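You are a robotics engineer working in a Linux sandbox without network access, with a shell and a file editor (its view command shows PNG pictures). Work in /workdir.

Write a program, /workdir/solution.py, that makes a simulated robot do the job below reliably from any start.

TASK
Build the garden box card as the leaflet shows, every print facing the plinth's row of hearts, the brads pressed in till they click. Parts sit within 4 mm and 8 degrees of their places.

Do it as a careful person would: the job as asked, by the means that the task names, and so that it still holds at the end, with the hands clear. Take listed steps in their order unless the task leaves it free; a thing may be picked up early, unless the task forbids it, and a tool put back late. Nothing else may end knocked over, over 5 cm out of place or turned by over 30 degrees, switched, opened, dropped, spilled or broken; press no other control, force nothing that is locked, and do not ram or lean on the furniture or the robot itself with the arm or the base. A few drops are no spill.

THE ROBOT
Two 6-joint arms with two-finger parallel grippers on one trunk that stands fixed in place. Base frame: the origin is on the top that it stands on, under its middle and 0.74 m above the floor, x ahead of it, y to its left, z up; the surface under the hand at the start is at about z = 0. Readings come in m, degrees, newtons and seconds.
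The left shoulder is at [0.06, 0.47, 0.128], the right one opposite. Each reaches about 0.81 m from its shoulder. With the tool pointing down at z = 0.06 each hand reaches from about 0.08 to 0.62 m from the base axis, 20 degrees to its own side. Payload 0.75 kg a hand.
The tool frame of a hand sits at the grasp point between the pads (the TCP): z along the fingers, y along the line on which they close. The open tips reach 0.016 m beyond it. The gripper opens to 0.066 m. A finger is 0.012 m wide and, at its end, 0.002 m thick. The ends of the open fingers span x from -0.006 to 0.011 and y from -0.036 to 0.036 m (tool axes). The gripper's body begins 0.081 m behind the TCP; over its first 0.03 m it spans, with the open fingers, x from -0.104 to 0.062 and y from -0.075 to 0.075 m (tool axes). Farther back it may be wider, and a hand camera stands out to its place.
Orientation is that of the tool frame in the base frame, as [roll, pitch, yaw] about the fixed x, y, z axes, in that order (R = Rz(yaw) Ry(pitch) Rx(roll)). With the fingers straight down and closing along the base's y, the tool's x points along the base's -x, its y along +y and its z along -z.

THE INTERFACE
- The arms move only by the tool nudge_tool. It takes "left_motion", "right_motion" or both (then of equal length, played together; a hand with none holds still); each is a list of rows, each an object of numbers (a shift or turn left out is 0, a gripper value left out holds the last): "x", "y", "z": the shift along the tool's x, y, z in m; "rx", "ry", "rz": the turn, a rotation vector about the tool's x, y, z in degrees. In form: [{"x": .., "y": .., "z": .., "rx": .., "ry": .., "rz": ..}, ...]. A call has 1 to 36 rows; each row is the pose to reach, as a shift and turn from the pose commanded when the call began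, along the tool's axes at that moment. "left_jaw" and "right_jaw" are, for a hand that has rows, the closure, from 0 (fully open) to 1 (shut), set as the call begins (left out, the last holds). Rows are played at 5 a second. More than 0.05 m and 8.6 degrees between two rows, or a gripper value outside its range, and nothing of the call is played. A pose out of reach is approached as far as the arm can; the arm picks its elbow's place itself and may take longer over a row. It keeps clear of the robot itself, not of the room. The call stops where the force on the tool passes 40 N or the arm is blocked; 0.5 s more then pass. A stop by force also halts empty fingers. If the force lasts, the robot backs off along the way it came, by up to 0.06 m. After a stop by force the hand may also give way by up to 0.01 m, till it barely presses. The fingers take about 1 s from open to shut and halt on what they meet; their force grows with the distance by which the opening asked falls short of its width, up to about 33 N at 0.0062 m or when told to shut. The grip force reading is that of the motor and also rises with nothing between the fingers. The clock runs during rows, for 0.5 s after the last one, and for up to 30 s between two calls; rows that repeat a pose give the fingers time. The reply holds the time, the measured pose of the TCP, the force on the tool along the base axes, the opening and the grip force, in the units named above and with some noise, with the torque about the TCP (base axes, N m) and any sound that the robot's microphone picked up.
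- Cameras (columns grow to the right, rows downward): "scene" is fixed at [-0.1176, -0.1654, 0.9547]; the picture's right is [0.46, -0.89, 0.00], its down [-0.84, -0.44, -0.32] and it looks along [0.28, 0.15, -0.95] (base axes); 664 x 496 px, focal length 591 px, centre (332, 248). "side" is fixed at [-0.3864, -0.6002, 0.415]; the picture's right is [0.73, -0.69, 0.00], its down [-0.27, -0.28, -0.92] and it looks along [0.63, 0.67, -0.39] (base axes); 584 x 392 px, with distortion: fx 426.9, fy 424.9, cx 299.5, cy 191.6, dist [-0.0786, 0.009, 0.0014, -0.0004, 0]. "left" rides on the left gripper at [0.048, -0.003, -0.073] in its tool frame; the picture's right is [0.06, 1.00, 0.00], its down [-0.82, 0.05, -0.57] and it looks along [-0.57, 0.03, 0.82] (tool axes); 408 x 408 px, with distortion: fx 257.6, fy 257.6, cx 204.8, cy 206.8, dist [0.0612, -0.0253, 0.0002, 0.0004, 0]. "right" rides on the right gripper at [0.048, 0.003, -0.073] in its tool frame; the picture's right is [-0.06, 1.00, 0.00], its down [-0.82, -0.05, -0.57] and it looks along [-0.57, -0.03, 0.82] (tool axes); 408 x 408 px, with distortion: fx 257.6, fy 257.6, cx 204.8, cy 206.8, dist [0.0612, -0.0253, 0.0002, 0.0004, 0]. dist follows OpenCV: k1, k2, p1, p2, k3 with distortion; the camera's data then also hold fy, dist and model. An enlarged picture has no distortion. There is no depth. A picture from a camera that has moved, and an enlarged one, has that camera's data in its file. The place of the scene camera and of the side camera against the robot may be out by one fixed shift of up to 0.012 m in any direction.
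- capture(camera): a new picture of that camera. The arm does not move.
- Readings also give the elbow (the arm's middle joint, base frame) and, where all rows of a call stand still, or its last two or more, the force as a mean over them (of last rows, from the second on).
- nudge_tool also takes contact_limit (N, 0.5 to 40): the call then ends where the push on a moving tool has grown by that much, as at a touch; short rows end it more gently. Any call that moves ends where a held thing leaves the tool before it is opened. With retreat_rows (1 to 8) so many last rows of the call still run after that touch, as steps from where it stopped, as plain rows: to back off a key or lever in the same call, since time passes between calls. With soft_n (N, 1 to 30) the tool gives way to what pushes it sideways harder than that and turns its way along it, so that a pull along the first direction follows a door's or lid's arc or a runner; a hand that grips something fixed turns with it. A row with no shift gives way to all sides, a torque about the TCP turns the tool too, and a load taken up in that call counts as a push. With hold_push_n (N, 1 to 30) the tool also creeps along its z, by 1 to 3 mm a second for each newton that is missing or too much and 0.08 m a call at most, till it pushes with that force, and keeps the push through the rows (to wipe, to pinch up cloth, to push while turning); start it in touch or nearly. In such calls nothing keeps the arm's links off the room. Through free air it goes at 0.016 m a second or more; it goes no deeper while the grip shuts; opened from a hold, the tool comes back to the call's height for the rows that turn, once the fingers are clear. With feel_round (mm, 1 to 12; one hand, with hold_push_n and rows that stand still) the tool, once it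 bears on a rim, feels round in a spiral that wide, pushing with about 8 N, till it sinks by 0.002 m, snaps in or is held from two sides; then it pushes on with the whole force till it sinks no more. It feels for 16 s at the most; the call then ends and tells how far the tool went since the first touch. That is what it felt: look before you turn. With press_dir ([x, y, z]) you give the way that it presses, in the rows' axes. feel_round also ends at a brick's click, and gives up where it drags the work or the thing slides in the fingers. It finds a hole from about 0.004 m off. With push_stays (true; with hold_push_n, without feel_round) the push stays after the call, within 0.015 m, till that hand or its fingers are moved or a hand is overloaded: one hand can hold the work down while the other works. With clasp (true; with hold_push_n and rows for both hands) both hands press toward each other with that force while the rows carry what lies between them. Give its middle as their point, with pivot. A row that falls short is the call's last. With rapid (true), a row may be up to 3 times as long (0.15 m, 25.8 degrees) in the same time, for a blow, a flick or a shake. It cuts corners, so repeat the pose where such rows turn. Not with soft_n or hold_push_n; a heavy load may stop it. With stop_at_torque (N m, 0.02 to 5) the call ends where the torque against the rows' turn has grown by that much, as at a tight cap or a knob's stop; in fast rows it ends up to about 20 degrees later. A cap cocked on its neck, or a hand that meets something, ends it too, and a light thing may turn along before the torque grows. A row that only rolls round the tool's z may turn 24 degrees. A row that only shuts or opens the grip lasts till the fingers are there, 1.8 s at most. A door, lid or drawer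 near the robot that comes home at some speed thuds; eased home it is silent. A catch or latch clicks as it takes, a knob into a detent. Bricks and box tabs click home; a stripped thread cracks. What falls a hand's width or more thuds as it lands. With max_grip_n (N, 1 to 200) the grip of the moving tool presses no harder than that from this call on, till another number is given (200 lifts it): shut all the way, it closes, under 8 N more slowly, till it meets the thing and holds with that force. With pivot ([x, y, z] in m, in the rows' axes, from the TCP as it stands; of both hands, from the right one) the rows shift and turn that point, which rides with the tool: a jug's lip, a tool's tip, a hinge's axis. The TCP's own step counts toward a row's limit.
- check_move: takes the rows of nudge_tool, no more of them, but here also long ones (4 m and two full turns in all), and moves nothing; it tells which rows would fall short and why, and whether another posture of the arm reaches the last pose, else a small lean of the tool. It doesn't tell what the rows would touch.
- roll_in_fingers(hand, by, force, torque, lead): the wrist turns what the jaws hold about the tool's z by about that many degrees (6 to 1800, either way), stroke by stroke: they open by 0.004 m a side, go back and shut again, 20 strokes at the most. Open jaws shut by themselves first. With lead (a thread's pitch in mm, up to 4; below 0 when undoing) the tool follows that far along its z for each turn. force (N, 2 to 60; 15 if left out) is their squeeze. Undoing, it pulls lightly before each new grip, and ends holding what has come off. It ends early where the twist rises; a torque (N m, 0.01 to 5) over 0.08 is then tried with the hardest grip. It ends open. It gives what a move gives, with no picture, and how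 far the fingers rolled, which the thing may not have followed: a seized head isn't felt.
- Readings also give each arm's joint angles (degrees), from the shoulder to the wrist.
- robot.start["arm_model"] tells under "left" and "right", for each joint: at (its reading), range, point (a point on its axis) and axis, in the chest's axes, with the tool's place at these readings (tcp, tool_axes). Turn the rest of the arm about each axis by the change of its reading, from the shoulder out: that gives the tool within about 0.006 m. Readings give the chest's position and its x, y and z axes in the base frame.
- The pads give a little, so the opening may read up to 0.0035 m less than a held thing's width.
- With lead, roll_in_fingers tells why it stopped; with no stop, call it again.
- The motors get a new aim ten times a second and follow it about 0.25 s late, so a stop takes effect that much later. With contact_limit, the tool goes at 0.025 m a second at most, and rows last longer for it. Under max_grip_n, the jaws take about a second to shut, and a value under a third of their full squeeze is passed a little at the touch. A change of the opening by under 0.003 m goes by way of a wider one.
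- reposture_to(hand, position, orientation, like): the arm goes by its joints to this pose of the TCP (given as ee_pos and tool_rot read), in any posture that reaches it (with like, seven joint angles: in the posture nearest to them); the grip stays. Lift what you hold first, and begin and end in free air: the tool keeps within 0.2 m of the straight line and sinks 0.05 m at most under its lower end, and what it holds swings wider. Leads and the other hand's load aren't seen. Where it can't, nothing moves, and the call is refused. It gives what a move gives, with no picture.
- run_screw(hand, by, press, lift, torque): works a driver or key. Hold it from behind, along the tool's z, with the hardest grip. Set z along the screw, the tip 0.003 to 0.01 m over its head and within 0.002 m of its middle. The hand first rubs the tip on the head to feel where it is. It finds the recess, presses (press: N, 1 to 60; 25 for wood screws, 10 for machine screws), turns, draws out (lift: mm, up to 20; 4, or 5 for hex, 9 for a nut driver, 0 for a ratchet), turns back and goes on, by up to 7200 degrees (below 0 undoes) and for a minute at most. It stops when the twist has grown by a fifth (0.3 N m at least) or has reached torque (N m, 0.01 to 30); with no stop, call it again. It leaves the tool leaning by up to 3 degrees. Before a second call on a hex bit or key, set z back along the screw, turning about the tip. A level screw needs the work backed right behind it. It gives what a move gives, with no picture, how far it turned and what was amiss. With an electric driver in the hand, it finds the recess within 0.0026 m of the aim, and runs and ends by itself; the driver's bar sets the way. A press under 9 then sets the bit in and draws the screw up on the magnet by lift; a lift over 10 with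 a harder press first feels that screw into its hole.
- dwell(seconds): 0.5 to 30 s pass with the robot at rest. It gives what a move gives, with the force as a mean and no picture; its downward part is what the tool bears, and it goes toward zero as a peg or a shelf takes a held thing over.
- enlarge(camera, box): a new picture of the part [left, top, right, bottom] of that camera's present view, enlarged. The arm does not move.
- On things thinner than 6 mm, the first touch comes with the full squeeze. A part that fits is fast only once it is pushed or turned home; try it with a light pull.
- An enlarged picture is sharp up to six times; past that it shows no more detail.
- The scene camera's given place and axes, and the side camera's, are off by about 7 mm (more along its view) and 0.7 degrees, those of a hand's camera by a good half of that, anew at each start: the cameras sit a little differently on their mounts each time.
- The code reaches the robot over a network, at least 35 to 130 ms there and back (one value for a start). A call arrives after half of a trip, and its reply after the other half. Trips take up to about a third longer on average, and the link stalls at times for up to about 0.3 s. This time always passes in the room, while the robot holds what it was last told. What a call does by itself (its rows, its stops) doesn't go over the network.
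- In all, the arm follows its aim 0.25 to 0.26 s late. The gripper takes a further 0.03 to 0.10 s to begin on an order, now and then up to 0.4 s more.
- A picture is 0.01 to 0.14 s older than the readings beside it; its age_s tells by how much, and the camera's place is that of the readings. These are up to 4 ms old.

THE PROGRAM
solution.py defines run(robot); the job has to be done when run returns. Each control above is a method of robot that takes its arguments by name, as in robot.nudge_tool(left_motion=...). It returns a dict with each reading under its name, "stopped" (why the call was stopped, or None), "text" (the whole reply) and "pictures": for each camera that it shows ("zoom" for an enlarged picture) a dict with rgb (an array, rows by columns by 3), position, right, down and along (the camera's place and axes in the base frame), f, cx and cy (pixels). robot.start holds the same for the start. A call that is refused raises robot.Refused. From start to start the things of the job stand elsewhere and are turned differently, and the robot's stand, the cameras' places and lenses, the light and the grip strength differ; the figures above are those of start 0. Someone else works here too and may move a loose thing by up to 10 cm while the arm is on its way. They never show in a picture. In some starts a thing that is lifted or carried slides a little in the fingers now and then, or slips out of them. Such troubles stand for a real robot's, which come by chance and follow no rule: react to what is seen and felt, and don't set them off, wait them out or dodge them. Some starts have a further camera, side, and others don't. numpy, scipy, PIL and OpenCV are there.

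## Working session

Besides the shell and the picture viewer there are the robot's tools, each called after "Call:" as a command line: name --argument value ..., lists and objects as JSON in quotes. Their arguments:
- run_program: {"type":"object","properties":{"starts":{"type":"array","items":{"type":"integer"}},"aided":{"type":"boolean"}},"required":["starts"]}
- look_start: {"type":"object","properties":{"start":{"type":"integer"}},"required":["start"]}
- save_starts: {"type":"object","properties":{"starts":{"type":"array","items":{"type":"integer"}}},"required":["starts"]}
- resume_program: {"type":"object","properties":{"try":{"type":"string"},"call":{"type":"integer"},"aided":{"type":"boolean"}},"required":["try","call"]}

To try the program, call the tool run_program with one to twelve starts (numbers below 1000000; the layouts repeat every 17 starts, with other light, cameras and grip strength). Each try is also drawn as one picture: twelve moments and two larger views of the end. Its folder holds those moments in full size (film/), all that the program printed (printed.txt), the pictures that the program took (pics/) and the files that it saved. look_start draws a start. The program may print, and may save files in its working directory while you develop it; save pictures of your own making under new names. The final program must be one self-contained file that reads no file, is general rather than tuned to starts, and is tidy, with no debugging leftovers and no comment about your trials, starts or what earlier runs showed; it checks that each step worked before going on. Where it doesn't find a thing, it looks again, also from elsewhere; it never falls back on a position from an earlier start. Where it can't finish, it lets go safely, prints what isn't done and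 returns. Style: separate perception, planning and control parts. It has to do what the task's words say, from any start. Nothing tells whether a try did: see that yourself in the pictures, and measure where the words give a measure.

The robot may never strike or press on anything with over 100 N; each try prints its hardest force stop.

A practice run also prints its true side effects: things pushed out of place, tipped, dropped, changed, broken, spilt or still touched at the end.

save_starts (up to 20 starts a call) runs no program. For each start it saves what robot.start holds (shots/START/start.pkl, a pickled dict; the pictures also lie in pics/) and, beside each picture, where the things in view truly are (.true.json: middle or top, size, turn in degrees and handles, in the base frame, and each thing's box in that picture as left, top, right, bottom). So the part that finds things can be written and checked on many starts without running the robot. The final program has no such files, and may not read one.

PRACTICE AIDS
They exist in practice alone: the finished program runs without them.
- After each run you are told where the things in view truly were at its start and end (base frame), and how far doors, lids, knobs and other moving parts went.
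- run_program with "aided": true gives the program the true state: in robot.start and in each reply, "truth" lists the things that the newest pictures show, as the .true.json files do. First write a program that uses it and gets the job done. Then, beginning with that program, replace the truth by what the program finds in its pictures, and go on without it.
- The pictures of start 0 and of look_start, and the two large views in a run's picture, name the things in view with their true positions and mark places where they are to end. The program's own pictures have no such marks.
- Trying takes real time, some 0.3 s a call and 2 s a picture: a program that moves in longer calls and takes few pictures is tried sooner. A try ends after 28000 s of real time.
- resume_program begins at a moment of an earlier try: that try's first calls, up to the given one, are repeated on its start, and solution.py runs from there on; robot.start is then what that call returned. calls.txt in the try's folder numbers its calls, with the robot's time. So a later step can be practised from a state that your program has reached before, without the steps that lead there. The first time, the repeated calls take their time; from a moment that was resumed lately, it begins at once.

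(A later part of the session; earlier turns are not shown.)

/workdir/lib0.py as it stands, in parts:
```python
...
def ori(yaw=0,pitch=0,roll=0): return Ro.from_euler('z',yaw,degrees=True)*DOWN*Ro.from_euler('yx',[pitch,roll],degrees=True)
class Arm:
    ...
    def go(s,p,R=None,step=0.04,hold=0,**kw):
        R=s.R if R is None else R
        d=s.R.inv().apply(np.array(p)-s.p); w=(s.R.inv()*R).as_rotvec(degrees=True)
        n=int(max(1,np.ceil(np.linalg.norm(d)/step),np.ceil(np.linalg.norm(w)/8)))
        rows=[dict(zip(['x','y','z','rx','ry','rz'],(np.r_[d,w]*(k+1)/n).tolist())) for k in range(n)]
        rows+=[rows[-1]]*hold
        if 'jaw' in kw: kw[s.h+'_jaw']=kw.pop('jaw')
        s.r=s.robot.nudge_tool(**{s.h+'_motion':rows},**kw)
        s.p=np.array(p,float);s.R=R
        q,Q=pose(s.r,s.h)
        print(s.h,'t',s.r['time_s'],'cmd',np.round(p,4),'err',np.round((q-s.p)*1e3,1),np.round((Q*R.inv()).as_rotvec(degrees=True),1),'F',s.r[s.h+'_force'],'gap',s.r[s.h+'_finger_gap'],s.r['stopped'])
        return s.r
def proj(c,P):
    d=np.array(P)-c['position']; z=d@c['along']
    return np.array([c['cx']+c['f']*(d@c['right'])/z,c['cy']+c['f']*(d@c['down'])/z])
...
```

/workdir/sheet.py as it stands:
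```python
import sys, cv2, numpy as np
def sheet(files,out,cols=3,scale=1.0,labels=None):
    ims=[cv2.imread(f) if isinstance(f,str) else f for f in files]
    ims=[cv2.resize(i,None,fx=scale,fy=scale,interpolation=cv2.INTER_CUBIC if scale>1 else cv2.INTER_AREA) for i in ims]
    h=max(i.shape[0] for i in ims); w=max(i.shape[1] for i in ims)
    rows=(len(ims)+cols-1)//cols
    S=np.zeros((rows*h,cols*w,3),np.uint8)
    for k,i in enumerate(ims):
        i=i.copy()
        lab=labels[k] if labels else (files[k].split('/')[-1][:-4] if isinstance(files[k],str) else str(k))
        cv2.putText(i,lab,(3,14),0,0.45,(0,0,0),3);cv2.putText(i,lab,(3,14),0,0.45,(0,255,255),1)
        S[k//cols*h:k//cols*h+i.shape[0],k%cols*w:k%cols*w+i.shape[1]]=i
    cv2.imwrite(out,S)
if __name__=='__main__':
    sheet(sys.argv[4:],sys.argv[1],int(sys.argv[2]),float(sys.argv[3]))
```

View /workdir/v/a.png

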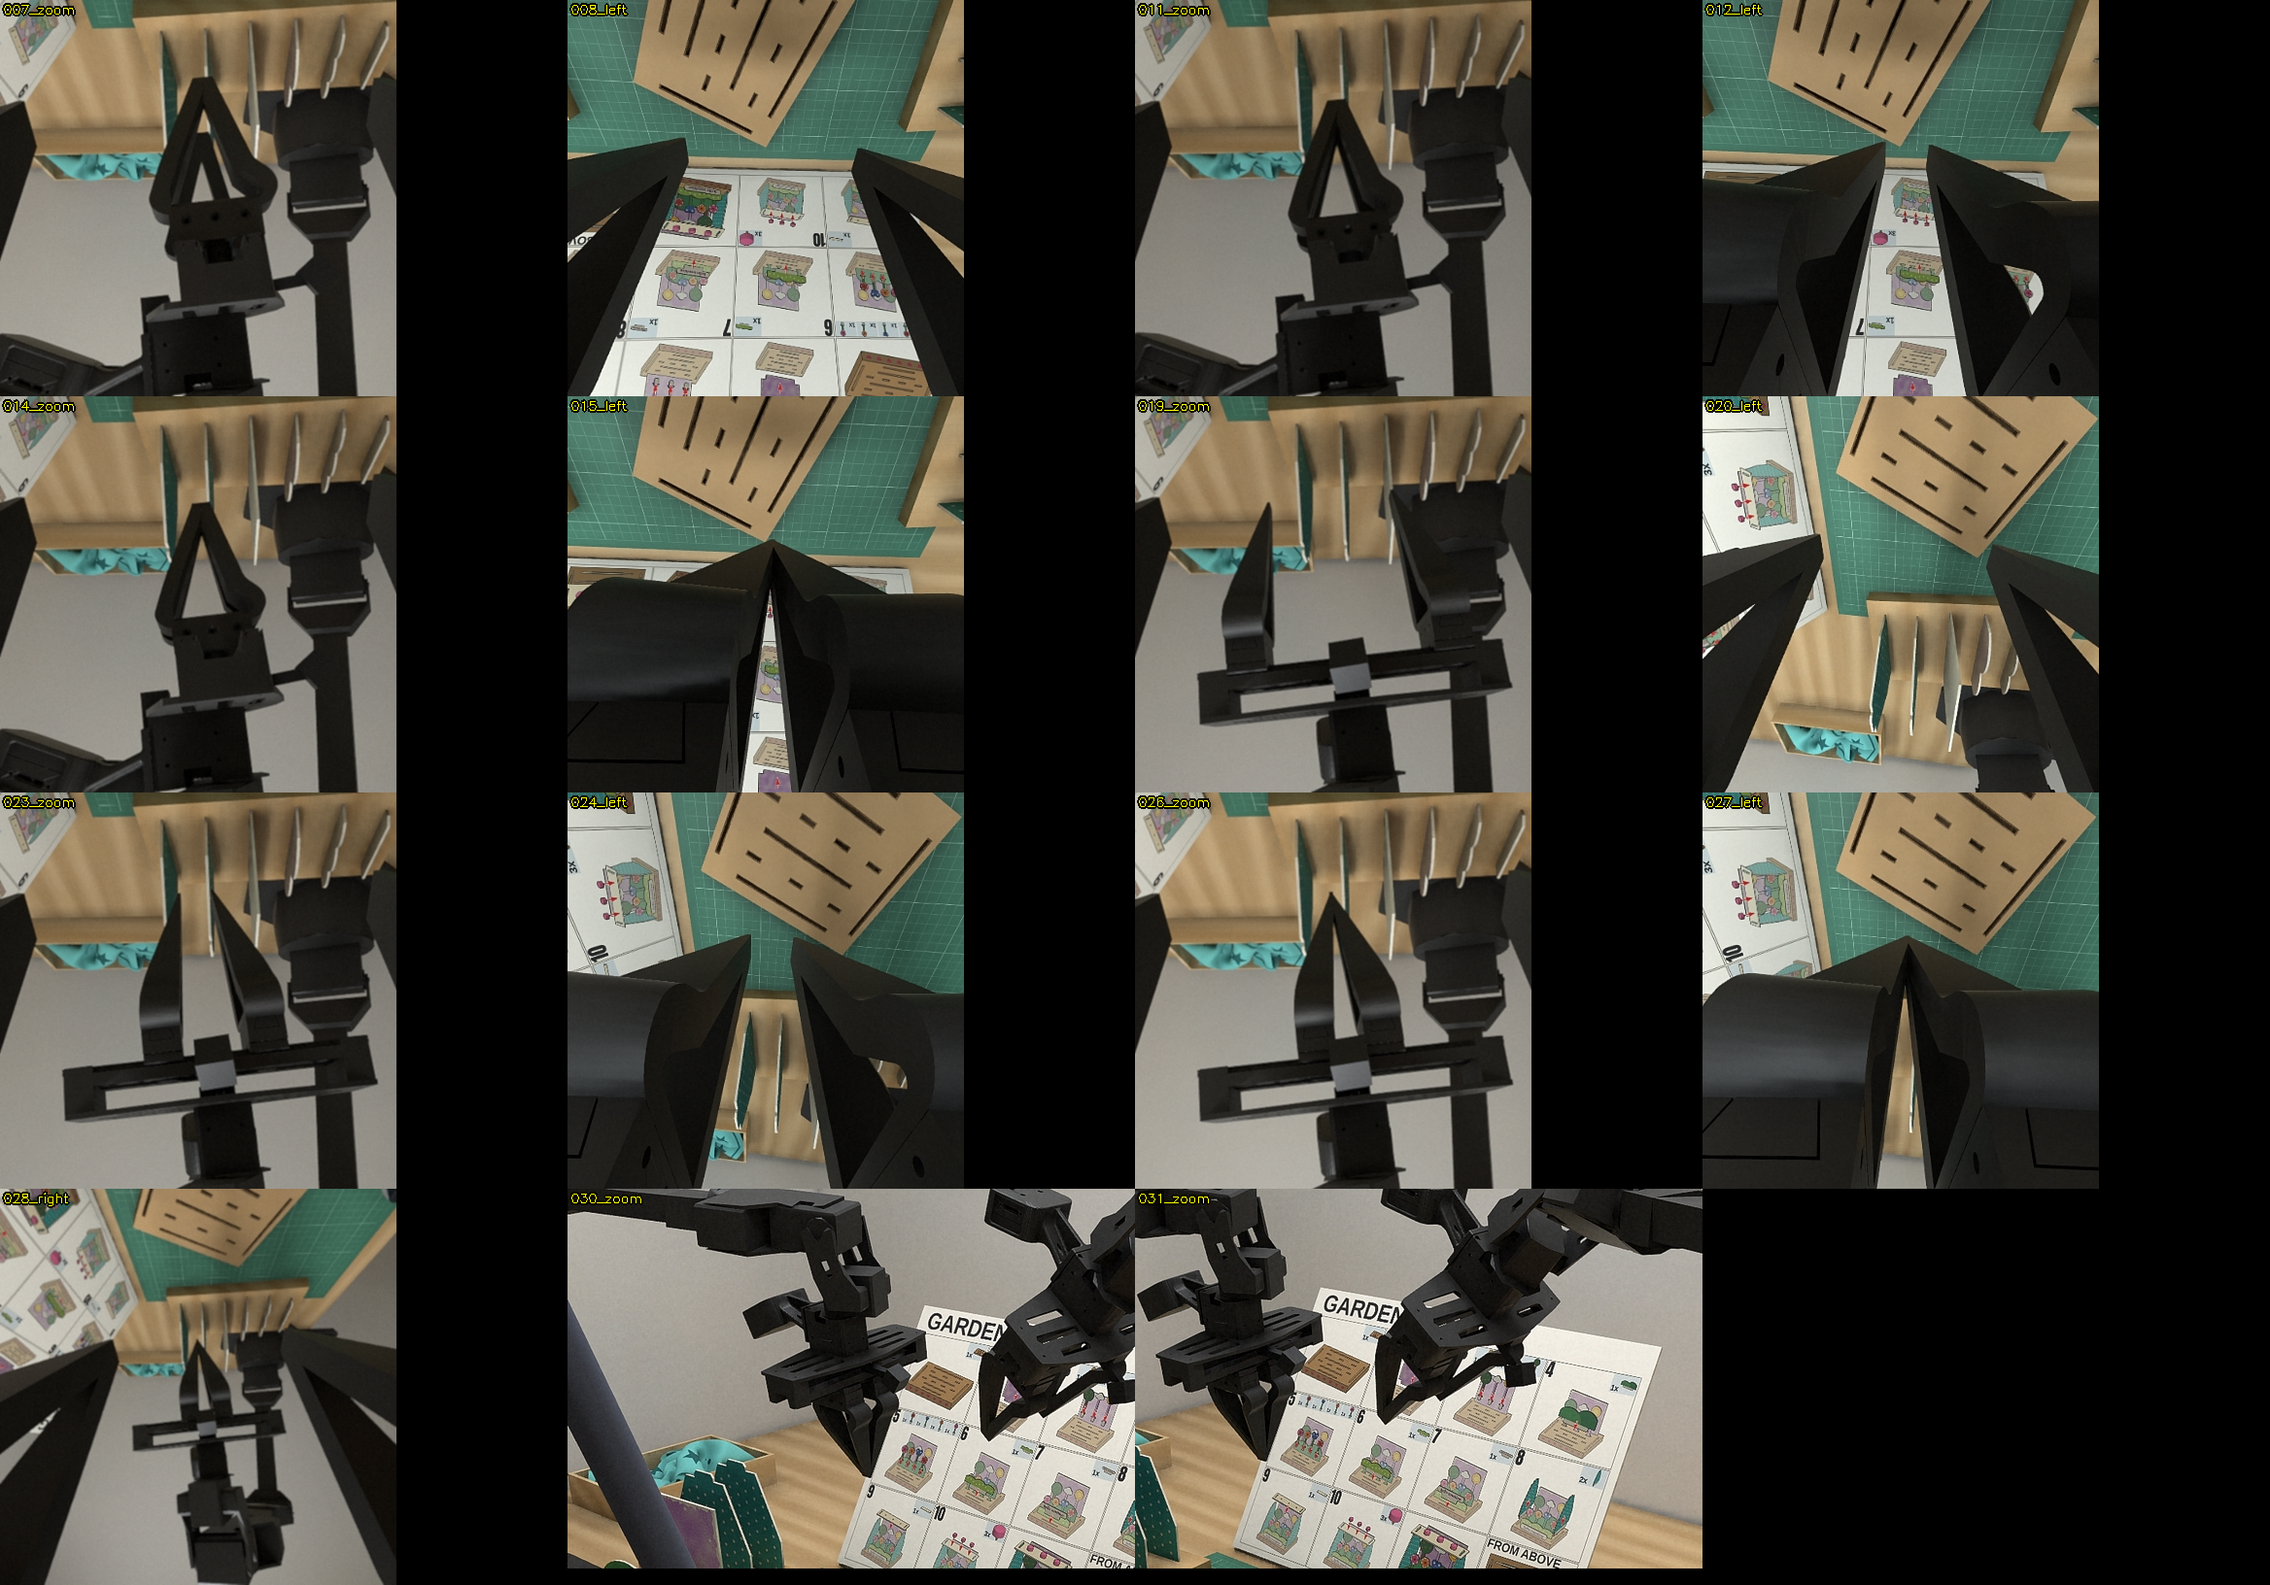

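```bash
cd /workdir; cat > u.py <<'E'
import numpy as np, cv2, json, glob, pickle
from scipy.spatial.transform import Rotation as Ro
def load(path):
    path=path[:-4] if path.endswith('.png') else path
    c=json.load(open(path+'.json'))
    c={k:(np.array(v,float) if isinstance(v,list) else v) for k,v in c.items()}
    c['rgb']=cv2.imread(path+'.png')[:,:,::-1].copy()
    return c
def KT(c):
    K=np.array([[c['f'],0,c['cx']],[0,c.get('fy',c['f']),c['cy']],[0,0,1.]])
    T=np.eye(4);T[:3,:3]=Ro.from_matrix(np.c_[c['right'],c['down'],c['along']]).as_matrix();T[:3,3]=c['position']
    return K,T
def tf(p=(0,0,0),yaw=0):
    T=np.eye(4);T[:3,:3]=Ro.from_euler('z',yaw,degrees=True).as_matrix();T[:3,3]=p;return T
def ortho(c,T,O,xr,yr,res,z=0,grid=0.01):
    # plane z of frame O resampled; T is camera pose
    K,_=KT(c)
    xs=np.arange(xr[0],xr[1],res);ys=np.arange(yr[1],yr[0],-res)
    X,Y=np.meshgrid(xs,ys);P=np.stack([X,Y,X*0+z,X*0+1],-1)@(np.linalg.inv(T)@O).T
    uv=cv2.projectPoints(P[...,:3].reshape(-1,3),np.zeros(3),np.zeros(3),K,c.get('dist',np.zeros(5)))[0].reshape(X.shape+(2,)).astype(np.float32)-0.5 if 'dist' in c else ((P[...,:2]/P[...,2:3])*[K[0,0],K[1,1]]+K[:2,2]-0.5).astype(np.float32)
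    im=cv2.remap(c['rgb'][:,:,::-1].copy(),uv[...,0],uv[...,1],cv2.INTER_CUBIC)
    if grid:
        for x in np.arange(np.ceil(xr[0]/grid),xr[1]/grid):
            u=int(round((x*grid-xr[0])/res))
            for y in np.arange(np.ceil(yr[0]/grid),yr[1]/grid):
                v=int(round((yr[1]-y*grid)/res)); cv2.drawMarker(im,(u,v),(255,0,0),0,5)
            cv2.putText(im,'%d'%round(x*grid*1e3),(u-8,10),0,0.35,(0,0,255))
        for y in np.arange(np.ceil(yr[0]/grid),yr[1]/grid):
            cv2.putText(im,'%d'%round(y*grid*1e3),(0,int((yr[1]-y*grid)/res)+3),0,0.35,(0,0,255))
    return im
E
cat > t1.py <<'E'
from u import *
c=load('runs/003_start2/pics/027_zoom')
K,T=KT(c)
rgb=c['rgb'].astype(float)
m=((rgb[...,0]-rgb[...,1])>5).astype(np.uint8)
n,lab,st,ce=cv2.connectedComponentsWithStats(m)
l=lab[270,400]; 
l=[i for i in range(1,n) if st[i,4]>50000][0]
cnt=max(cv2.findContours((lab==l).astype(np.uint8),0,1)[0],key=len)[:,0].astype(float)
q=cv2.approxPolyDP(cnt.astype(np.float32),10,True)[:,0];print(q)
from scipy.ndimage import map_coordinates as mc
g=rgb.sum(2)*0+rgb[...,0]
lines=[]
for i in range(4):
    a,b=q[i],q[(i+1)%4];d=(b-a)/np.linalg.norm(b-a);nn=np.array([d[1],-d[0]]);pts=[]
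    for s in np.linspace(.1,.9,60):
        p=a+s*(b-a);t=np.arange(-6,6.01,.25);v=mc(g,(p[1]+t*nn[1],p[0]+t*nn[0]),order=3);gr=np.abs(np.gradient(v));k=gr.argmax();w=gr*(abs(t-t[k])<1.2);pts.append(p+nn*(w@t)/w.sum())
    vx,vy,x0,y0=cv2.fitLine(np.array(pts,np.float32),cv2.DIST_HUBER,0,.01,.01)[:,0];lines.append(np.cross([x0,y0,1],[x0+vx*100,y0+vy*100,1]))
cs=np.array([np.cross(lines[i-1],lines[i]) for i in range(4)]);cs=cs[:,:2]/cs[:,2:]+.5
O=tf([0.202,0.071,0],-27)
W=np.array([[-82,-68,18],[82,-68,18],[82,68,18],[-82,68,18]])*1e-3
P=(np.c_[W,np.ones(4)]@(np.linalg.inv(T)@O).T)[:,:3];uv=P[:,:2]/P[:,2:]*c['f']+K[:2,2]
cs=np.array([cs[np.argmin(np.linalg.norm(cs-x,axis=1))] for x in uv]);print(cs,uv)
from scipy.optimize import least_squares
def cam(x):
    T2=T.copy();T2[:3,3]+=x[:3];T2[:3,:3]=Ro.from_rotvec(x[3:]).as_matrix()@T[:3,:3];return T2
def f(x):
    P=(np.c_[W,np.ones(4)]@(np.linalg.inv(cam(x))@O).T)[:,:3];return np.r_[((P[:,:2]/P[:,2:]*c['f']+K[:2,2])-cs).ravel()*5,x[:3]/.007,x[3:]/.012]
r=least_squares(f,np.zeros(6));print(r.x,r.fun)
T2=cam(r.x);np.save('v/T2.npy',T2)
im=ortho(c,T2,O,(-.09,.09),(-.075,.075),.000125,.018)
cv2.imwrite('v/a.png',im)
im=ortho(c,T2,O,(-.08,.08),(-.066,.066),.0001,.018,0).astype(float).sum(2)
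m=(im<0.75*np.median(im)).astype(np.uint8)
n,lab,st,ce=cv2.connectedComponentsWithStats(m)
for i in range(1,n):
    ys,xs=np.nonzero(lab==i);x0,x1=np.percentile(xs,[.2,99.8])*.1-80;y0,y1=66-np.percentile(ys,[99.5,.5])*.1
    print('c %.2f %.2f size %.2f %.2f'%((x0+x1)/2,(y0+y1)/2,x1-x0,y1-y0))
E
python3 t1.py
```

```text
[[347.  75.]
 [115. 299.]
 [302. 491.]
 [534. 264.]]
[[302.67359524 492.7132697 ]
 [535.74768398 262.5930691 ]
 [346.38490071  73.87799892]
 [113.46012101 300.58659957]] [[305.86516086 456.18390176]
 [541.24569451 229.08379388]
 [354.24282136  38.29198688]
 [118.97158969 262.32214197]]
[ 0.00702438  0.00337635 -0.0002975   0.00091251 -0.00861203 -0.01185698] [-0.16634138 -0.12056054 -0.18864692 -0.39102216  0.62319457  0.13554038
 -0.26375525  0.36169932  1.00348221  0.48233577 -0.04250062  0.07604257
 -0.717669   -0.98808166]
c 0.00 54.95 size 102.20 4.50
c -43.55 52.75 size 0.30 0.30
c -42.85 52.75 size 0.30 0.30
c -41.50 52.80 size 0.20 0.20
c -14.80 52.75 size 0.39 0.30
c 14.75 52.85 size 0.30 0.29
c 17.60 52.85 size 0.40 0.30
c 42.25 52.80 size 0.30 0.39
c 43.05 52.80 size 0.30 0.39
c 43.75 52.80 size 0.30 0.39
c 44.45 52.80 size 0.50 0.40
c 73.95 -0.01 size 4.50 93.62
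c -73.90 -0.00 size 4.60 93.60
c -43.95 33.00 size 14.50 4.60
c 0.00 32.95 size 14.60 4.50
c 44.00 33.00 size 14.40 4.60
c 0.00 11.00 size 90.20 4.60
c -50.95 -11.00 size 14.50 4.60
c -16.95 -11.00 size 14.50 4.60
c 17.05 -10.95 size 14.50 4.50
c 50.95 -11.00 size 14.50 4.40
c 9.90 -12.00 size 0.20 0.20
c 43.80 -12.00 size 0.20 0.20
c -24.05 -12.35 size 0.10 0.10
c 0.00 -32.95 size 78.20 4.50
c 0.00 -54.95 size 66.20 4.50
```

View /workdir/v/a.png

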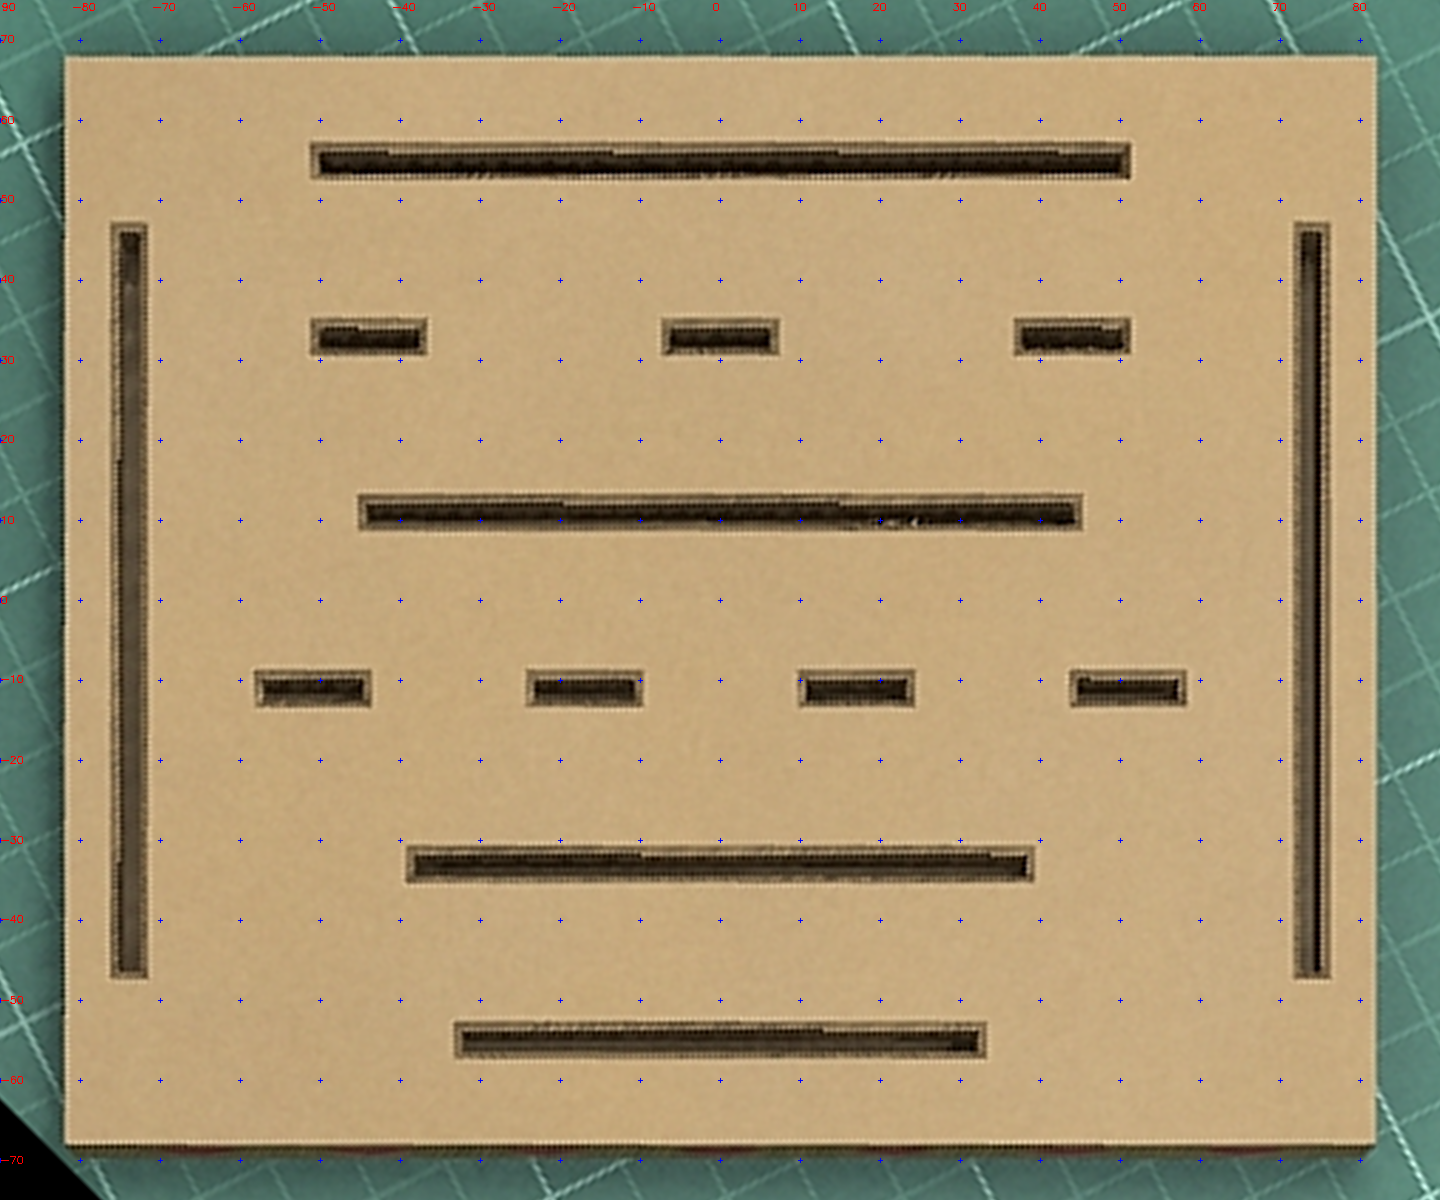

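```bash
cd /workdir; cat > body.py <<'E'
def run(robot):
    L=Arm(robot,'left');Rr=Arm(robot,'right')
    T={t['name']:t for t in robot.start['truth']}
    log=[]
    def rec(tag,pic=False):
        z=robot.enlarge(camera='left',box=[102,0,306,204])['pictures']['zoom'] if pic else None
        log.append(dict(tag=tag,p=L.p.copy(),R=L.R.as_matrix(),r={k:v for k,v in L.r.items() if k not in('truth','pictures')},pic=z))
    Rr.go([0.25,-0.30,0.25],ori(45))
    c=np.array(T['slotted plinth']['centre']);c[2]=0.12
    L.go(c+[0,0,.05],ori(0,0),jaw=1)
    L.go(c);rec('first',1)
    for i in range(4):
        L.r=robot.dwell(seconds=2);rec('dwell')
    rec('dwell',1)
    for ax in range(3):
        for k,d in enumerate(list(range(1,9))+list(range(7,-9,-1))+list(range(-7,1))):
            L.go(c+np.eye(3)[ax]*d*1e-3);rec('ax%d'%ax,k in (7,15,23,31))
    for yaw in (-150,-90,-30,30,90):
        L.go(c+[0,0,.03],ori(yaw/2,0));L.go(c+[0,0,.03],ori(yaw,0));rec('yaw',1)
        L.go(c+[0,0,-.03],step=.01);rec('yawlow',1)
    L.go(c+[0,0,.03],ori(0,0))
    pickle.dump(dict(log=log,start={k:v for k,v in robot.start.items() if k!='pictures'}),open('log.pkl','wb'))
E
sed -i 's/^        print(s.h,/        if VERB: print(s.h,/; s/^DOWN=/VERB=0\nDOWN=/' lib0.py
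cat lib0.py body.py > solution.py
```

```text
(no output)
```

Call:
run_program --starts '[2]' --aided true

```text
start 2: the program ran to its end; ended at 129 s after 143 calls; force stops 0; side effects: none; picture: runs/005_start2/film.png
truly, at the start (base frame, m): slotted plinth middle [0.202, 0.071, 0.009], turned -27.0 degrees; sky panel middle [0.169, 0.311, 0.065], turned -86.0 degrees; tree cut-out middle [0.254, -0.205, 0.057], turned -90.0 degrees; cloud cut-out middle [0.254, -0.275, 0.058], turned -90.0 degrees; sun cut-out middle [0.254, -0.135, 0.062], turned -90.0 degrees; hill strip middle [0.129, 0.308, 0.038], turned -86.0 degrees; pink flower cut-out middle [0.2, -0.231, 0.041], turned -90.0 degrees; orange flower cut-out middle [0.2, -0.283, 0.044], turned -90.0 degrees; butterfly cut-out middle [0.2, -0.179, 0.047], turned -90.0 degrees; red flower cut-out middle [0.2, -0.127, 0.039], turned -90.0 degrees; meadow strip middle [0.087, 0.305, 0.028], turned -86.0 degrees; hello banner middle [0.045, 0.302, 0.022], turned -86.0 degrees; dotted side wall middle [0.212, 0.314, 0.071], turned -86.0 degrees; dotted side wall middle [0.254, 0.317, 0.071], turned -86.0 degrees; roof strip middle [0.114, -0.205, 0.03], turned -90.0 degrees; pink brad middle [0.082, -0.068, 0.009], turned 167.0 degrees
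truly, at the end (base frame, m): slotted plinth middle [0.202, 0.071, 0.009], turned -27.0 degrees; sky panel middle [0.169, 0.311, 0.065], turned -86.0 degrees; tree cut-out middle [0.254, -0.205, 0.057], turned -90.0 degrees; cloud cut-out middle [0.254, -0.275, 0.058], turned -90.0 degrees; sun cut-out middle [0.254, -0.135, 0.062], turned -90.0 degrees; hill strip middle [0.129, 0.308, 0.038], turned -86.0 degrees; pink flower cut-out middle [0.2, -0.231, 0.041], turned -90.0 degrees; orange flower cut-out middle [0.2, -0.283, 0.044], turned -90.0 degrees; butterfly cut-out middle [0.2, -0.179, 0.047], turned -90.0 degrees; red flower cut-out middle [0.2, -0.127, 0.039], turned -90.0 degrees; meadow strip middle [0.087, 0.305, 0.028], turned -86.0 degrees; hello banner middle [0.045, 0.302, 0.022], turned -86.0 degrees; dotted side wall middle [0.212, 0.314, 0.071], turned -86.0 degrees; dotted side wall middle [0.254, 0.317, 0.071], turned -86.0 degrees; roof strip middle [0.114, -0.205, 0.03], turned -90.0 degrees; pink brad middle [0.082, -0.068, 0.009], turned 167.0 degrees
```

```bash
cd /workdir; ls runs/005_start2
```

```text
calls.txt
film
film.png
log.pkl
pics
printed.txt
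solution.py
```

```bash
cd /workdir; cat > t2.py <<'E'
from u import *
D=pickle.load(open('runs/005_start2/log.pkl','rb'))
np.set_printoptions(precision=1,suppress=True,linewidth=200)
c=D['log'][0]['p']
for e in D['log'][:72]+D['log'][-14:]:
    r=e['r'];q=np.array(r['left_ee_pos']);Q=Ro.from_euler('xyz',r['left_tool_rot'],degrees=True)
    print(e['tag'],r['time_s'],(e['p']-c)*1e3,(q-c)*1e3,(Q*Ro.from_matrix(e['R']).inv()).as_rotvec(degrees=True),r['left_force'],np.array(r['left_joint angles']))
from sheet import *
sheet([e['pic']['rgb'][:,:,::-1].copy() for e in D['log'] if e['pic']][12:],'v/a.png',4,1.0)
E
python3 t2.py
```

```text
first 4.4 [0. 0. 0.] [-0.9 -0.1  7. ] [-0.3 -0.4 -0.1] [0.2, -0.5, 1.0] [70.6 14.3  0.  90.6 -0.2 74.7 70.5]
dwell 7.1 [0. 0. 0.] [-0.7  0.4  6.1] [-0.3 -0.3 -0.1] [0.0, 0.1, 1.7] [70.6 14.4  0.  90.7 -0.2 74.6 70.5]
dwell 9.7 [0. 0. 0.] [-0.8  0.6  5.4] [-0.2 -0.3 -0.1] [-0.2, -0.3, 1.9] [70.6 14.4  0.  90.8 -0.2 74.5 70.5]
dwell 12.3 [0. 0. 0.] [-0.8  0.8  4.9] [-0.1 -0.3 -0.1] [0.0, -0.1, 0.7] [70.6 14.4  0.  90.9 -0.2 74.5 70.5]
dwell 14.9 [0. 0. 0.] [-0.7  1.2  4.5] [-0.1 -0.3 -0.1] [-0.4, -0.5, 1.7] [70.6 14.4  0.  90.9 -0.2 74.5 70.5]
dwell 14.9 [0. 0. 0.] [-0.7  1.2  4.5] [-0.1 -0.3 -0.1] [-0.4, -0.5, 1.7] [70.6 14.4  0.  90.9 -0.2 74.5 70.5]
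ax0 15.9 [1. 0. 0.] [-0.3  1.3  4.4] [-0.1 -0.3 -0. ] [0.0, 0.6, 0.6] [70.5 14.5  0.  90.9 -0.2 74.5 70.5]
ax0 16.7 [2. 0. 0.] [0.2 1.  4.1] [-0.  -0.3 -0. ] [-0.6, 2.1, -1.0] [70.5 14.5  0.  90.9 -0.2 74.5 70.5]
ax0 17.5 [3. 0. 0.] [0.6 1.4 4.1] [ 0.  -0.3  0.1] [-0.8, 2.1, 0.5] [70.4 14.5  0.  90.9 -0.2 74.5 70.5]
ax0 18.4 [4. 0. 0.] [2.  1.8 2.7] [ 0.1 -0.2  0.2] [-1.3, 3.3, -0.2] [70.2 14.7  0.  90.9 -0.2 74.5 70.4]
ax0 19.3 [5. 0. 0.] [2.3 1.7 2.4] [ 0.2 -0.2  0.2] [-1.1, 2.6, 0.3] [70.1 14.8  0.  90.9 -0.2 74.5 70.3]
ax0 20.1 [6. 0. 0.] [3.9 2.  1.5] [ 0.3 -0.2  0.2] [-1.3, 2.5, -0.3] [69.9 14.9  0.  90.8 -0.2 74.5 70.1]
ax0 20.9 [7. 0. 0.] [5.2 2.1 1.3] [ 0.3 -0.2  0.2] [-1.2, 3.6, -0.5] [69.8 15.   0.  90.7 -0.2 74.5 69.9]
ax0 21.8 [8. 0. 0.] [6.6 2.2 1. ] [ 0.3 -0.2  0.1] [-1.2, 3.4, -1.0] [69.6 15.1  0.  90.6 -0.2 74.5 69.7]
ax0 22.7 [7. 0. 0.] [6.7 2.1 1.1] [ 0.2 -0.2  0.1] [-1.9, 1.7, 0.3] [69.6 15.1  0.  90.6 -0.2 74.5 69.7]
ax0 23.5 [6. 0. 0.] [6.8 2.  1.1] [ 0.2 -0.2  0.1] [-1.1, 1.2, -0.6] [69.6 15.1  0.  90.6 -0.2 74.5 69.7]
ax0 24.3 [5. 0. 0.] [6.2 1.8 1.1] [ 0.2 -0.2  0.1] [-1.0, 1.0, 0.7] [69.7 15.1  0.  90.6 -0.2 74.5 69.7]
ax0 25.2 [4. 0. 0.] [5.3 1.2 1.2] [ 0.2 -0.2  0.1] [0.6, 2.0, -0.3] [69.8 15.1  0.  90.6 -0.3 74.4 69.9]
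ax0 26.0 [3. 0. 0.] [4.  0.6 1.4] [ 0.2 -0.2  0.1] [0.7, -1.5, 1.4] [70.  15.1  0.  90.6 -0.3 74.4 70.1]
ax0 26.8 [2. 0. 0.] [3.9 0.7 1.3] [ 0.2 -0.2  0.1] [1.4, -0.8, 0.6] [70.  15.1  0.  90.6 -0.3 74.4 70.1]
ax0 27.6 [1. 0. 0.] [3.5 0.5 1.2] [ 0.2 -0.2  0.1] [-0.5, 0.0, 0.5] [70.1 15.1  0.  90.6 -0.3 74.4 70.2]
ax0 28.5 [0. 0. 0.] [1.9 0.1 1. ] [ 0.2 -0.2  0.1] [-0.2, -0.3, -0.2] [70.3 15.1  0.  90.6 -0.3 74.4 70.4]
ax0 29.4 [-1.  0.  0.] [1.5 0.  1. ] [ 0.2 -0.2  0.1] [1.1, -2.5, 1.2] [70.4 15.1  0.  90.6 -0.3 74.4 70.5]
ax0 30.2 [-2.  0.  0.] [ 0.1 -0.4  0.9] [ 0.3 -0.2  0.1] [0.5, -2.4, 1.4] [70.5 15.1  0.  90.7 -0.3 74.4 70.6]
ax0 31.1 [-3.  0.  0.] [-0.2 -0.2  0.2] [ 0.3 -0.2  0.1] [0.8, -2.7, 2.2] [70.6 15.1  0.  90.8 -0.3 74.3 70.7]
ax0 31.9 [-4.  0.  0.] [-1.7 -0.6  0.1] [ 0.3 -0.2  0. ] [0.8, -1.8, 0.0] [70.8 15.1  0.  90.8 -0.3 74.3 70.9]
ax0 32.7 [-5.  0.  0.] [-3.2 -0.9  0.2] [ 0.3 -0.2  0. ] [1.4, -2.4, 0.4] [71.  15.1  0.  90.8 -0.3 74.3 71. ]
ax0 33.5 [-6.  0.  0.] [-3.8  0.3 -1.1] [ 0.5 -0.2  0. ] [1.5, -3.5, 1.0] [71.  15.1  0.  91.1 -0.3 74.2 71.1]
ax0 34.4 [-7.  0.  0.] [-5.1  0.1 -1.8] [ 0.5 -0.2  0. ] [1.3, -2.6, 0.1] [71.2 15.1  0.  91.2 -0.3 74.1 71.2]
ax0 35.2 [-8.  0.  0.] [-6.8 -0.1 -2.6] [ 0.5 -0.2  0. ] [0.4, -2.8, 1.3] [71.4 15.1  0.  91.4 -0.3 74.  71.5]
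ax0 36.1 [-7.  0.  0.] [-6.8  0.  -2.6] [ 0.5 -0.2  0. ] [0.9, -2.0, 0.3] [71.4 15.   0.  91.4 -0.3 74.  71.5]
ax0 37.0 [-6.  0.  0.] [-6.5  0.1 -2.6] [ 0.5 -0.2  0.1] [0.3, -1.8, -0.1] [71.4 15.   0.  91.4 -0.3 74.  71.5]
ax0 37.8 [-5.  0.  0.] [-5.9  0.2 -2.6] [ 0.5 -0.2  0.1] [-0.1, -1.1, -0.2] [71.3 15.   0.  91.4 -0.3 74.  71.5]
ax0 38.6 [-4.  0.  0.] [-4.6  0.8 -2.3] [ 0.5 -0.2  0.1] [0.3, 1.0, -1.2] [71.1 15.   0.  91.4 -0.3 74.  71.2]
ax0 39.4 [-3.  0.  0.] [-4.1  0.9 -2.2] [ 0.5 -0.2  0.1] [0.6, 0.3, -0.9] [71.  15.   0.  91.4 -0.3 74.  71.2]
ax0 40.2 [-2.  0.  0.] [-3.3  0.9 -2.3] [ 0.5 -0.2  0.1] [0.1, 0.2, -0.9] [70.9 15.   0.  91.4 -0.3 74.  71.1]
ax0 41.1 [-1.  0.  0.] [-1.5  1.7 -2.3] [ 0.5 -0.2  0.1] [0.4, 0.2, -0.7] [70.7 15.   0.  91.4 -0.3 74.  70.9]
ax0 41.9 [0. 0. 0.] [-1.   1.5 -2. ] [ 0.5 -0.2  0.1] [-0.6, 1.4, -1.3] [70.6 15.   0.  91.4 -0.3 74.  70.8]
ax1 42.8 [0. 1. 0.] [-0.9  1.4 -1.8] [ 0.5 -0.2  0.1] [0.5, -0.2, -0.1] [70.6 15.   0.  91.3 -0.3 74.  70.8]
ax1 43.7 [0. 2. 0.] [-0.4  1.8 -1.7] [ 0.5 -0.2  0.1] [-0.1, -1.5, -0.1] [70.5 15.   0.  91.3 -0.3 74.  70.7]
ax1 44.5 [0. 3. 0.] [-0.4  1.9 -1.7] [ 0.5 -0.2  0.1] [0.5, -2.9, 0.4] [70.5 15.   0.  91.3 -0.3 74.  70.7]
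ax1 45.3 [0. 4. 0.] [ 0.1  3.2 -3. ] [ 0.7 -0.1  0.1] [1.3, -3.6, 1.0] [70.4 15.   0.  91.6 -0.3 74.  70.6]
ax1 46.1 [0. 5. 0.] [-0.5  4.4 -4.3] [0.9 0.  0.1] [1.3, -4.5, 1.1] [70.4 15.   0.  91.9 -0.3 74.  70.6]
ax1 47.0 [0. 6. 0.] [-0.1  5.  -4.7] [0.9 0.  0.1] [1.1, -4.7, 0.5] [70.3 15.   0.  92.  -0.3 74.  70.5]
ax1 47.8 [0. 7. 0.] [ 0.3  5.9 -5.5] [1.  0.  0.1] [2.5, -4.9, 0.9] [70.3 14.9  0.  92.3 -0.3 73.8 70.4]
ax1 48.6 [0. 8. 0.] [-0.2  7.1 -6. ] [1.  0.  0.1] [1.8, -4.4, 0.1] [70.2 14.7  0.  92.7 -0.3 73.6 70.4]
ax1 49.5 [0. 7. 0.] [-0.2  7.2 -5.9] [1.  0.  0.1] [0.7, -3.6, -0.6] [70.2 14.6  0.  92.7 -0.3 73.6 70.4]
ax1 50.4 [0. 6. 0.] [-0.2  7.2 -5.8] [1.  0.  0.1] [-0.1, -2.3, -1.6] [70.2 14.6  0.  92.7 -0.3 73.6 70.4]
ax1 51.2 [0. 5. 0.] [-0.2  7.2 -5.6] [0.9 0.  0.2] [0.6, 0.2, -1.1] [70.2 14.6  0.  92.7 -0.3 73.6 70.4]
ax1 52.0 [0. 4. 0.] [ 0.1  7.  -5.1] [ 0.8 -0.1  0.2] [-1.0, 1.3, -0.9] [70.2 14.6  0.  92.6 -0.3 73.6 70.4]
ax1 52.9 [0. 3. 0.] [ 0.8  5.  -2.7] [ 0.5 -0.2  0.2] [0.6, 2.6, -1.1] [70.2 14.6  0.  92.1 -0.3 73.7 70.4]
ax1 53.7 [0. 2. 0.] [ 0.8  4.8 -2.5] [ 0.5 -0.2  0.2] [-1.2, 3.1, -1.2] [70.2 14.6  0.  92.1 -0.3 73.7 70.4]
ax1 54.5 [0. 1. 0.] [ 1.1  3.  -0.1] [ 0.2 -0.3  0.1] [-1.2, 4.4, -1.2] [70.3 14.6  0.  91.6 -0.3 73.9 70.4]
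ax1 55.3 [0. 0. 0.] [1.4 1.9 0.7] [ 0.1 -0.3  0.1] [-0.7, 3.8, -0.7] [70.3 14.7  0.  91.3 -0.3 74.  70.4]
ax1 56.3 [ 0. -1.  0.] [1.4 1.1 0.7] [ 0.1 -0.3  0.1] [-1.4, 4.1, -0.3] [70.3 14.9  0.  91.1 -0.3 74.  70.4]
ax1 57.1 [ 0. -2.  0.] [ 0.5 -0.6  0.4] [ 0.1 -0.3  0.1] [-1.5, 4.1, -0.6] [70.5 15.1  0.  90.8 -0.3 74.1 70.6]
ax1 58.0 [ 0. -3.  0.] [ 0.6 -0.7  0.5] [ 0.1 -0.3  0. ] [-1.5, 3.5, -1.5] [70.5 15.1  0.  90.7 -0.3 74.1 70.6]
ax1 58.8 [ 0. -4.  0.] [ 0.9 -1.8  0.7] [ 0.1 -0.3  0.1] [-1.4, 2.7, -0.4] [70.5 15.3  0.  90.4 -0.3 74.3 70.6]
ax1 59.6 [ 0. -5.  0.] [ 0.9 -1.9  0.8] [ 0.1 -0.3  0.1] [-1.0, 3.4, -1.8] [70.5 15.3  0.  90.4 -0.3 74.3 70.6]
ax1 60.4 [ 0. -6.  0.] [ 1.1 -2.6  1.1] [ 0.2 -0.3  0.1] [-2.2, 3.7, -0.8] [70.5 15.5  0.  90.  -0.3 74.5 70.6]
ax1 61.3 [ 0. -7.  0.] [ 1.3 -3.8  1.1] [ 0.2 -0.3  0.1] [-0.7, 3.3, -0.8] [70.5 15.7  0.  89.7 -0.3 74.7 70.7]
ax1 62.1 [ 0. -8.  0.] [ 1.9 -5.   1.3] [ 0.1 -0.3  0.1] [-0.3, 3.8, -2.1] [70.6 15.9  0.  89.4 -0.3 74.7 70.7]
ax1 63.0 [ 0. -7.  0.] [ 2.  -5.1  1.4] [ 0.1 -0.3  0.1] [-0.4, 3.1, -0.2] [70.6 15.9  0.  89.3 -0.3 74.7 70.7]
ax1 63.9 [ 0. -6.  0.] [ 1.9 -5.2  1.4] [ 0.1 -0.3  0.1] [-0.8, 2.3, -0.5] [70.6 15.9  0.  89.3 -0.3 74.7 70.7]
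ax1 64.7 [ 0. -5.  0.] [ 2.  -5.2  1.4] [ 0.1 -0.3  0.1] [0.6, -1.4, 1.2] [70.6 15.9  0.  89.3 -0.3 74.7 70.7]
ax1 65.5 [ 0. -4.  0.] [ 1.7 -4.  -0.6] [ 0.3 -0.3  0.1] [1.2, -1.5, 1.7] [70.6 15.9  0.  89.7 -0.3 74.6 70.7]
ax1 66.3 [ 0. -3.  0.] [ 1.6 -3.6 -1.1] [ 0.4 -0.2  0.1] [1.1, -2.5, 1.2] [70.6 15.9  0.  89.8 -0.3 74.6 70.7]
ax1 67.2 [ 0. -2.  0.] [ 0.8 -2.3 -2.2] [ 0.6 -0.1  0.1] [1.5, -2.8, 0.9] [70.6 15.9  0.  90.1 -0.3 74.6 70.7]
ax1 68.0 [ 0. -1.  0.] [ 0.4 -1.2 -3.5] [ 0.9 -0.1  0.1] [1.7, -3.6, 0.6] [70.6 15.9  0.  90.3 -0.3 74.6 70.7]
ax1 68.8 [0. 0. 0.] [ 0.4 -0.7 -4.7] [1.  0.  0.1] [0.9, -4.7, 0.0] [70.5 15.9  0.  90.6 -0.3 74.4 70.6]
ax2 69.8 [0. 0. 1.] [ 0.4 -0.5 -4.8] [0.9 0.  0.1] [1.2, -4.1, 0.2] [70.5 15.9  0.  90.6 -0.3 74.4 70.6]
ax2 70.6 [0. 0. 2.] [ 0.4 -0.4 -4.7] [0.9 0.  0.1] [0.5, -2.2, -1.4] [70.5 15.9  0.  90.6 -0.3 74.4 70.7]
ax2 93.3 [ 0.  0. -3.] [ 0.1  1.3 -6.8] [ 0.6 -0.2  0.1] [-0.4, 0.6, -1.4] [70.5 15.5  0.  91.6 -0.3 73.4 70.6]
ax2 94.2 [ 0.  0. -2.] [ 0.   1.7 -6.6] [ 0.7 -0.1  0.1] [0.0, 0.9, -0.5] [70.5 15.5  0.  91.6 -0.3 73.6 70.6]
ax2 95.0 [ 0.  0. -1.] [-0.2  2.2 -6.5] [ 0.9 -0.1  0.1] [-0.8, 1.2, -1.9] [70.5 15.5  0.  91.6 -0.3 73.7 70.6]
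ax2 95.8 [0. 0. 0.] [-0.2  2.1 -6.3] [ 0.8 -0.1  0.1] [-0.6, -0.1, -1.4] [70.5 15.5  0.  91.6 -0.3 73.8 70.6]
yaw 101.2 [ 0.  0. 30.] [ 0.   0.9 23.1] [1.1 0.1 0.3] [-0.4, 0.6, -2.5] [ 70.5  14.4   0.   87.3  -0.3  79.3 -79.2]
yawlow 103.1 [  0.   0. -30.] [  0.3  -0.2 -24.5] [-0.4 -0.3  0.1] [0.1, -0.5, 1.9] [ 70.5  16.2   0.   94.1  -0.3  69.2 -79.3]
yaw 108.6 [ 0.  0. 30.] [ 0.2  1.4 22.5] [1.3 0.1 0.2] [0.2, -2.2, -0.8] [ 70.5  14.5   0.   87.3  -0.3  79.5 -19.4]
yawlow 110.5 [  0.   0. -30.] [  0.3  -0.6 -25.1] [-0.6 -0.5 -0.1] [0.0, -0.6, 0.7] [ 70.5  16.2   0.   94.3  -0.3  68.8 -19.5]
yaw 114.3 [ 0.  0. 30.] [ 0.2  1.3 21.8] [ 1.2  0.1 -0.1] [-0.3, 0.6, -2.2] [70.4 14.5  0.  87.4 -0.3 79.3 40.4]
yawlow 116.2 [  0.   0. -30.] [  0.9  -1.1 -24.5] [-0.3 -0.4 -0.2] [0.7, -1.0, 2.1] [70.5 16.4  0.  93.8 -0.3 69.4 40.3]
yaw 119.2 [ 0.  0. 30.] [ 0.1  2.1 21.7] [ 1.3  0.2 -0.2] [0.3, -2.4, -1.7] [ 70.4  14.4   0.   87.6  -0.3  79.2 100.3]
yawlow 121.2 [  0.   0. -30.] [  1.   -1.1 -24.4] [-0.5 -0.5 -0.2] [-0.4, -1.0, 0.7] [ 70.5  16.2   0.   94.1  -0.3  69.  100.3]
yaw 124.1 [ 0.  0. 30.] [ 0.   2.6 21.2] [ 1.2  0.1 -0.4] [0.2, -0.9, -1.8] [ 70.4  14.3   0.   87.8  -0.3  79.  160. ]
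yawlow 126.1 [  0.   0. -30.] [  1.2  -1.4 -23.9] [-0.4 -0.4 -0.2] [0.3, -0.8, 0.9] [ 70.5  16.3   0.   93.8  -0.3  69.3 160.3]
```

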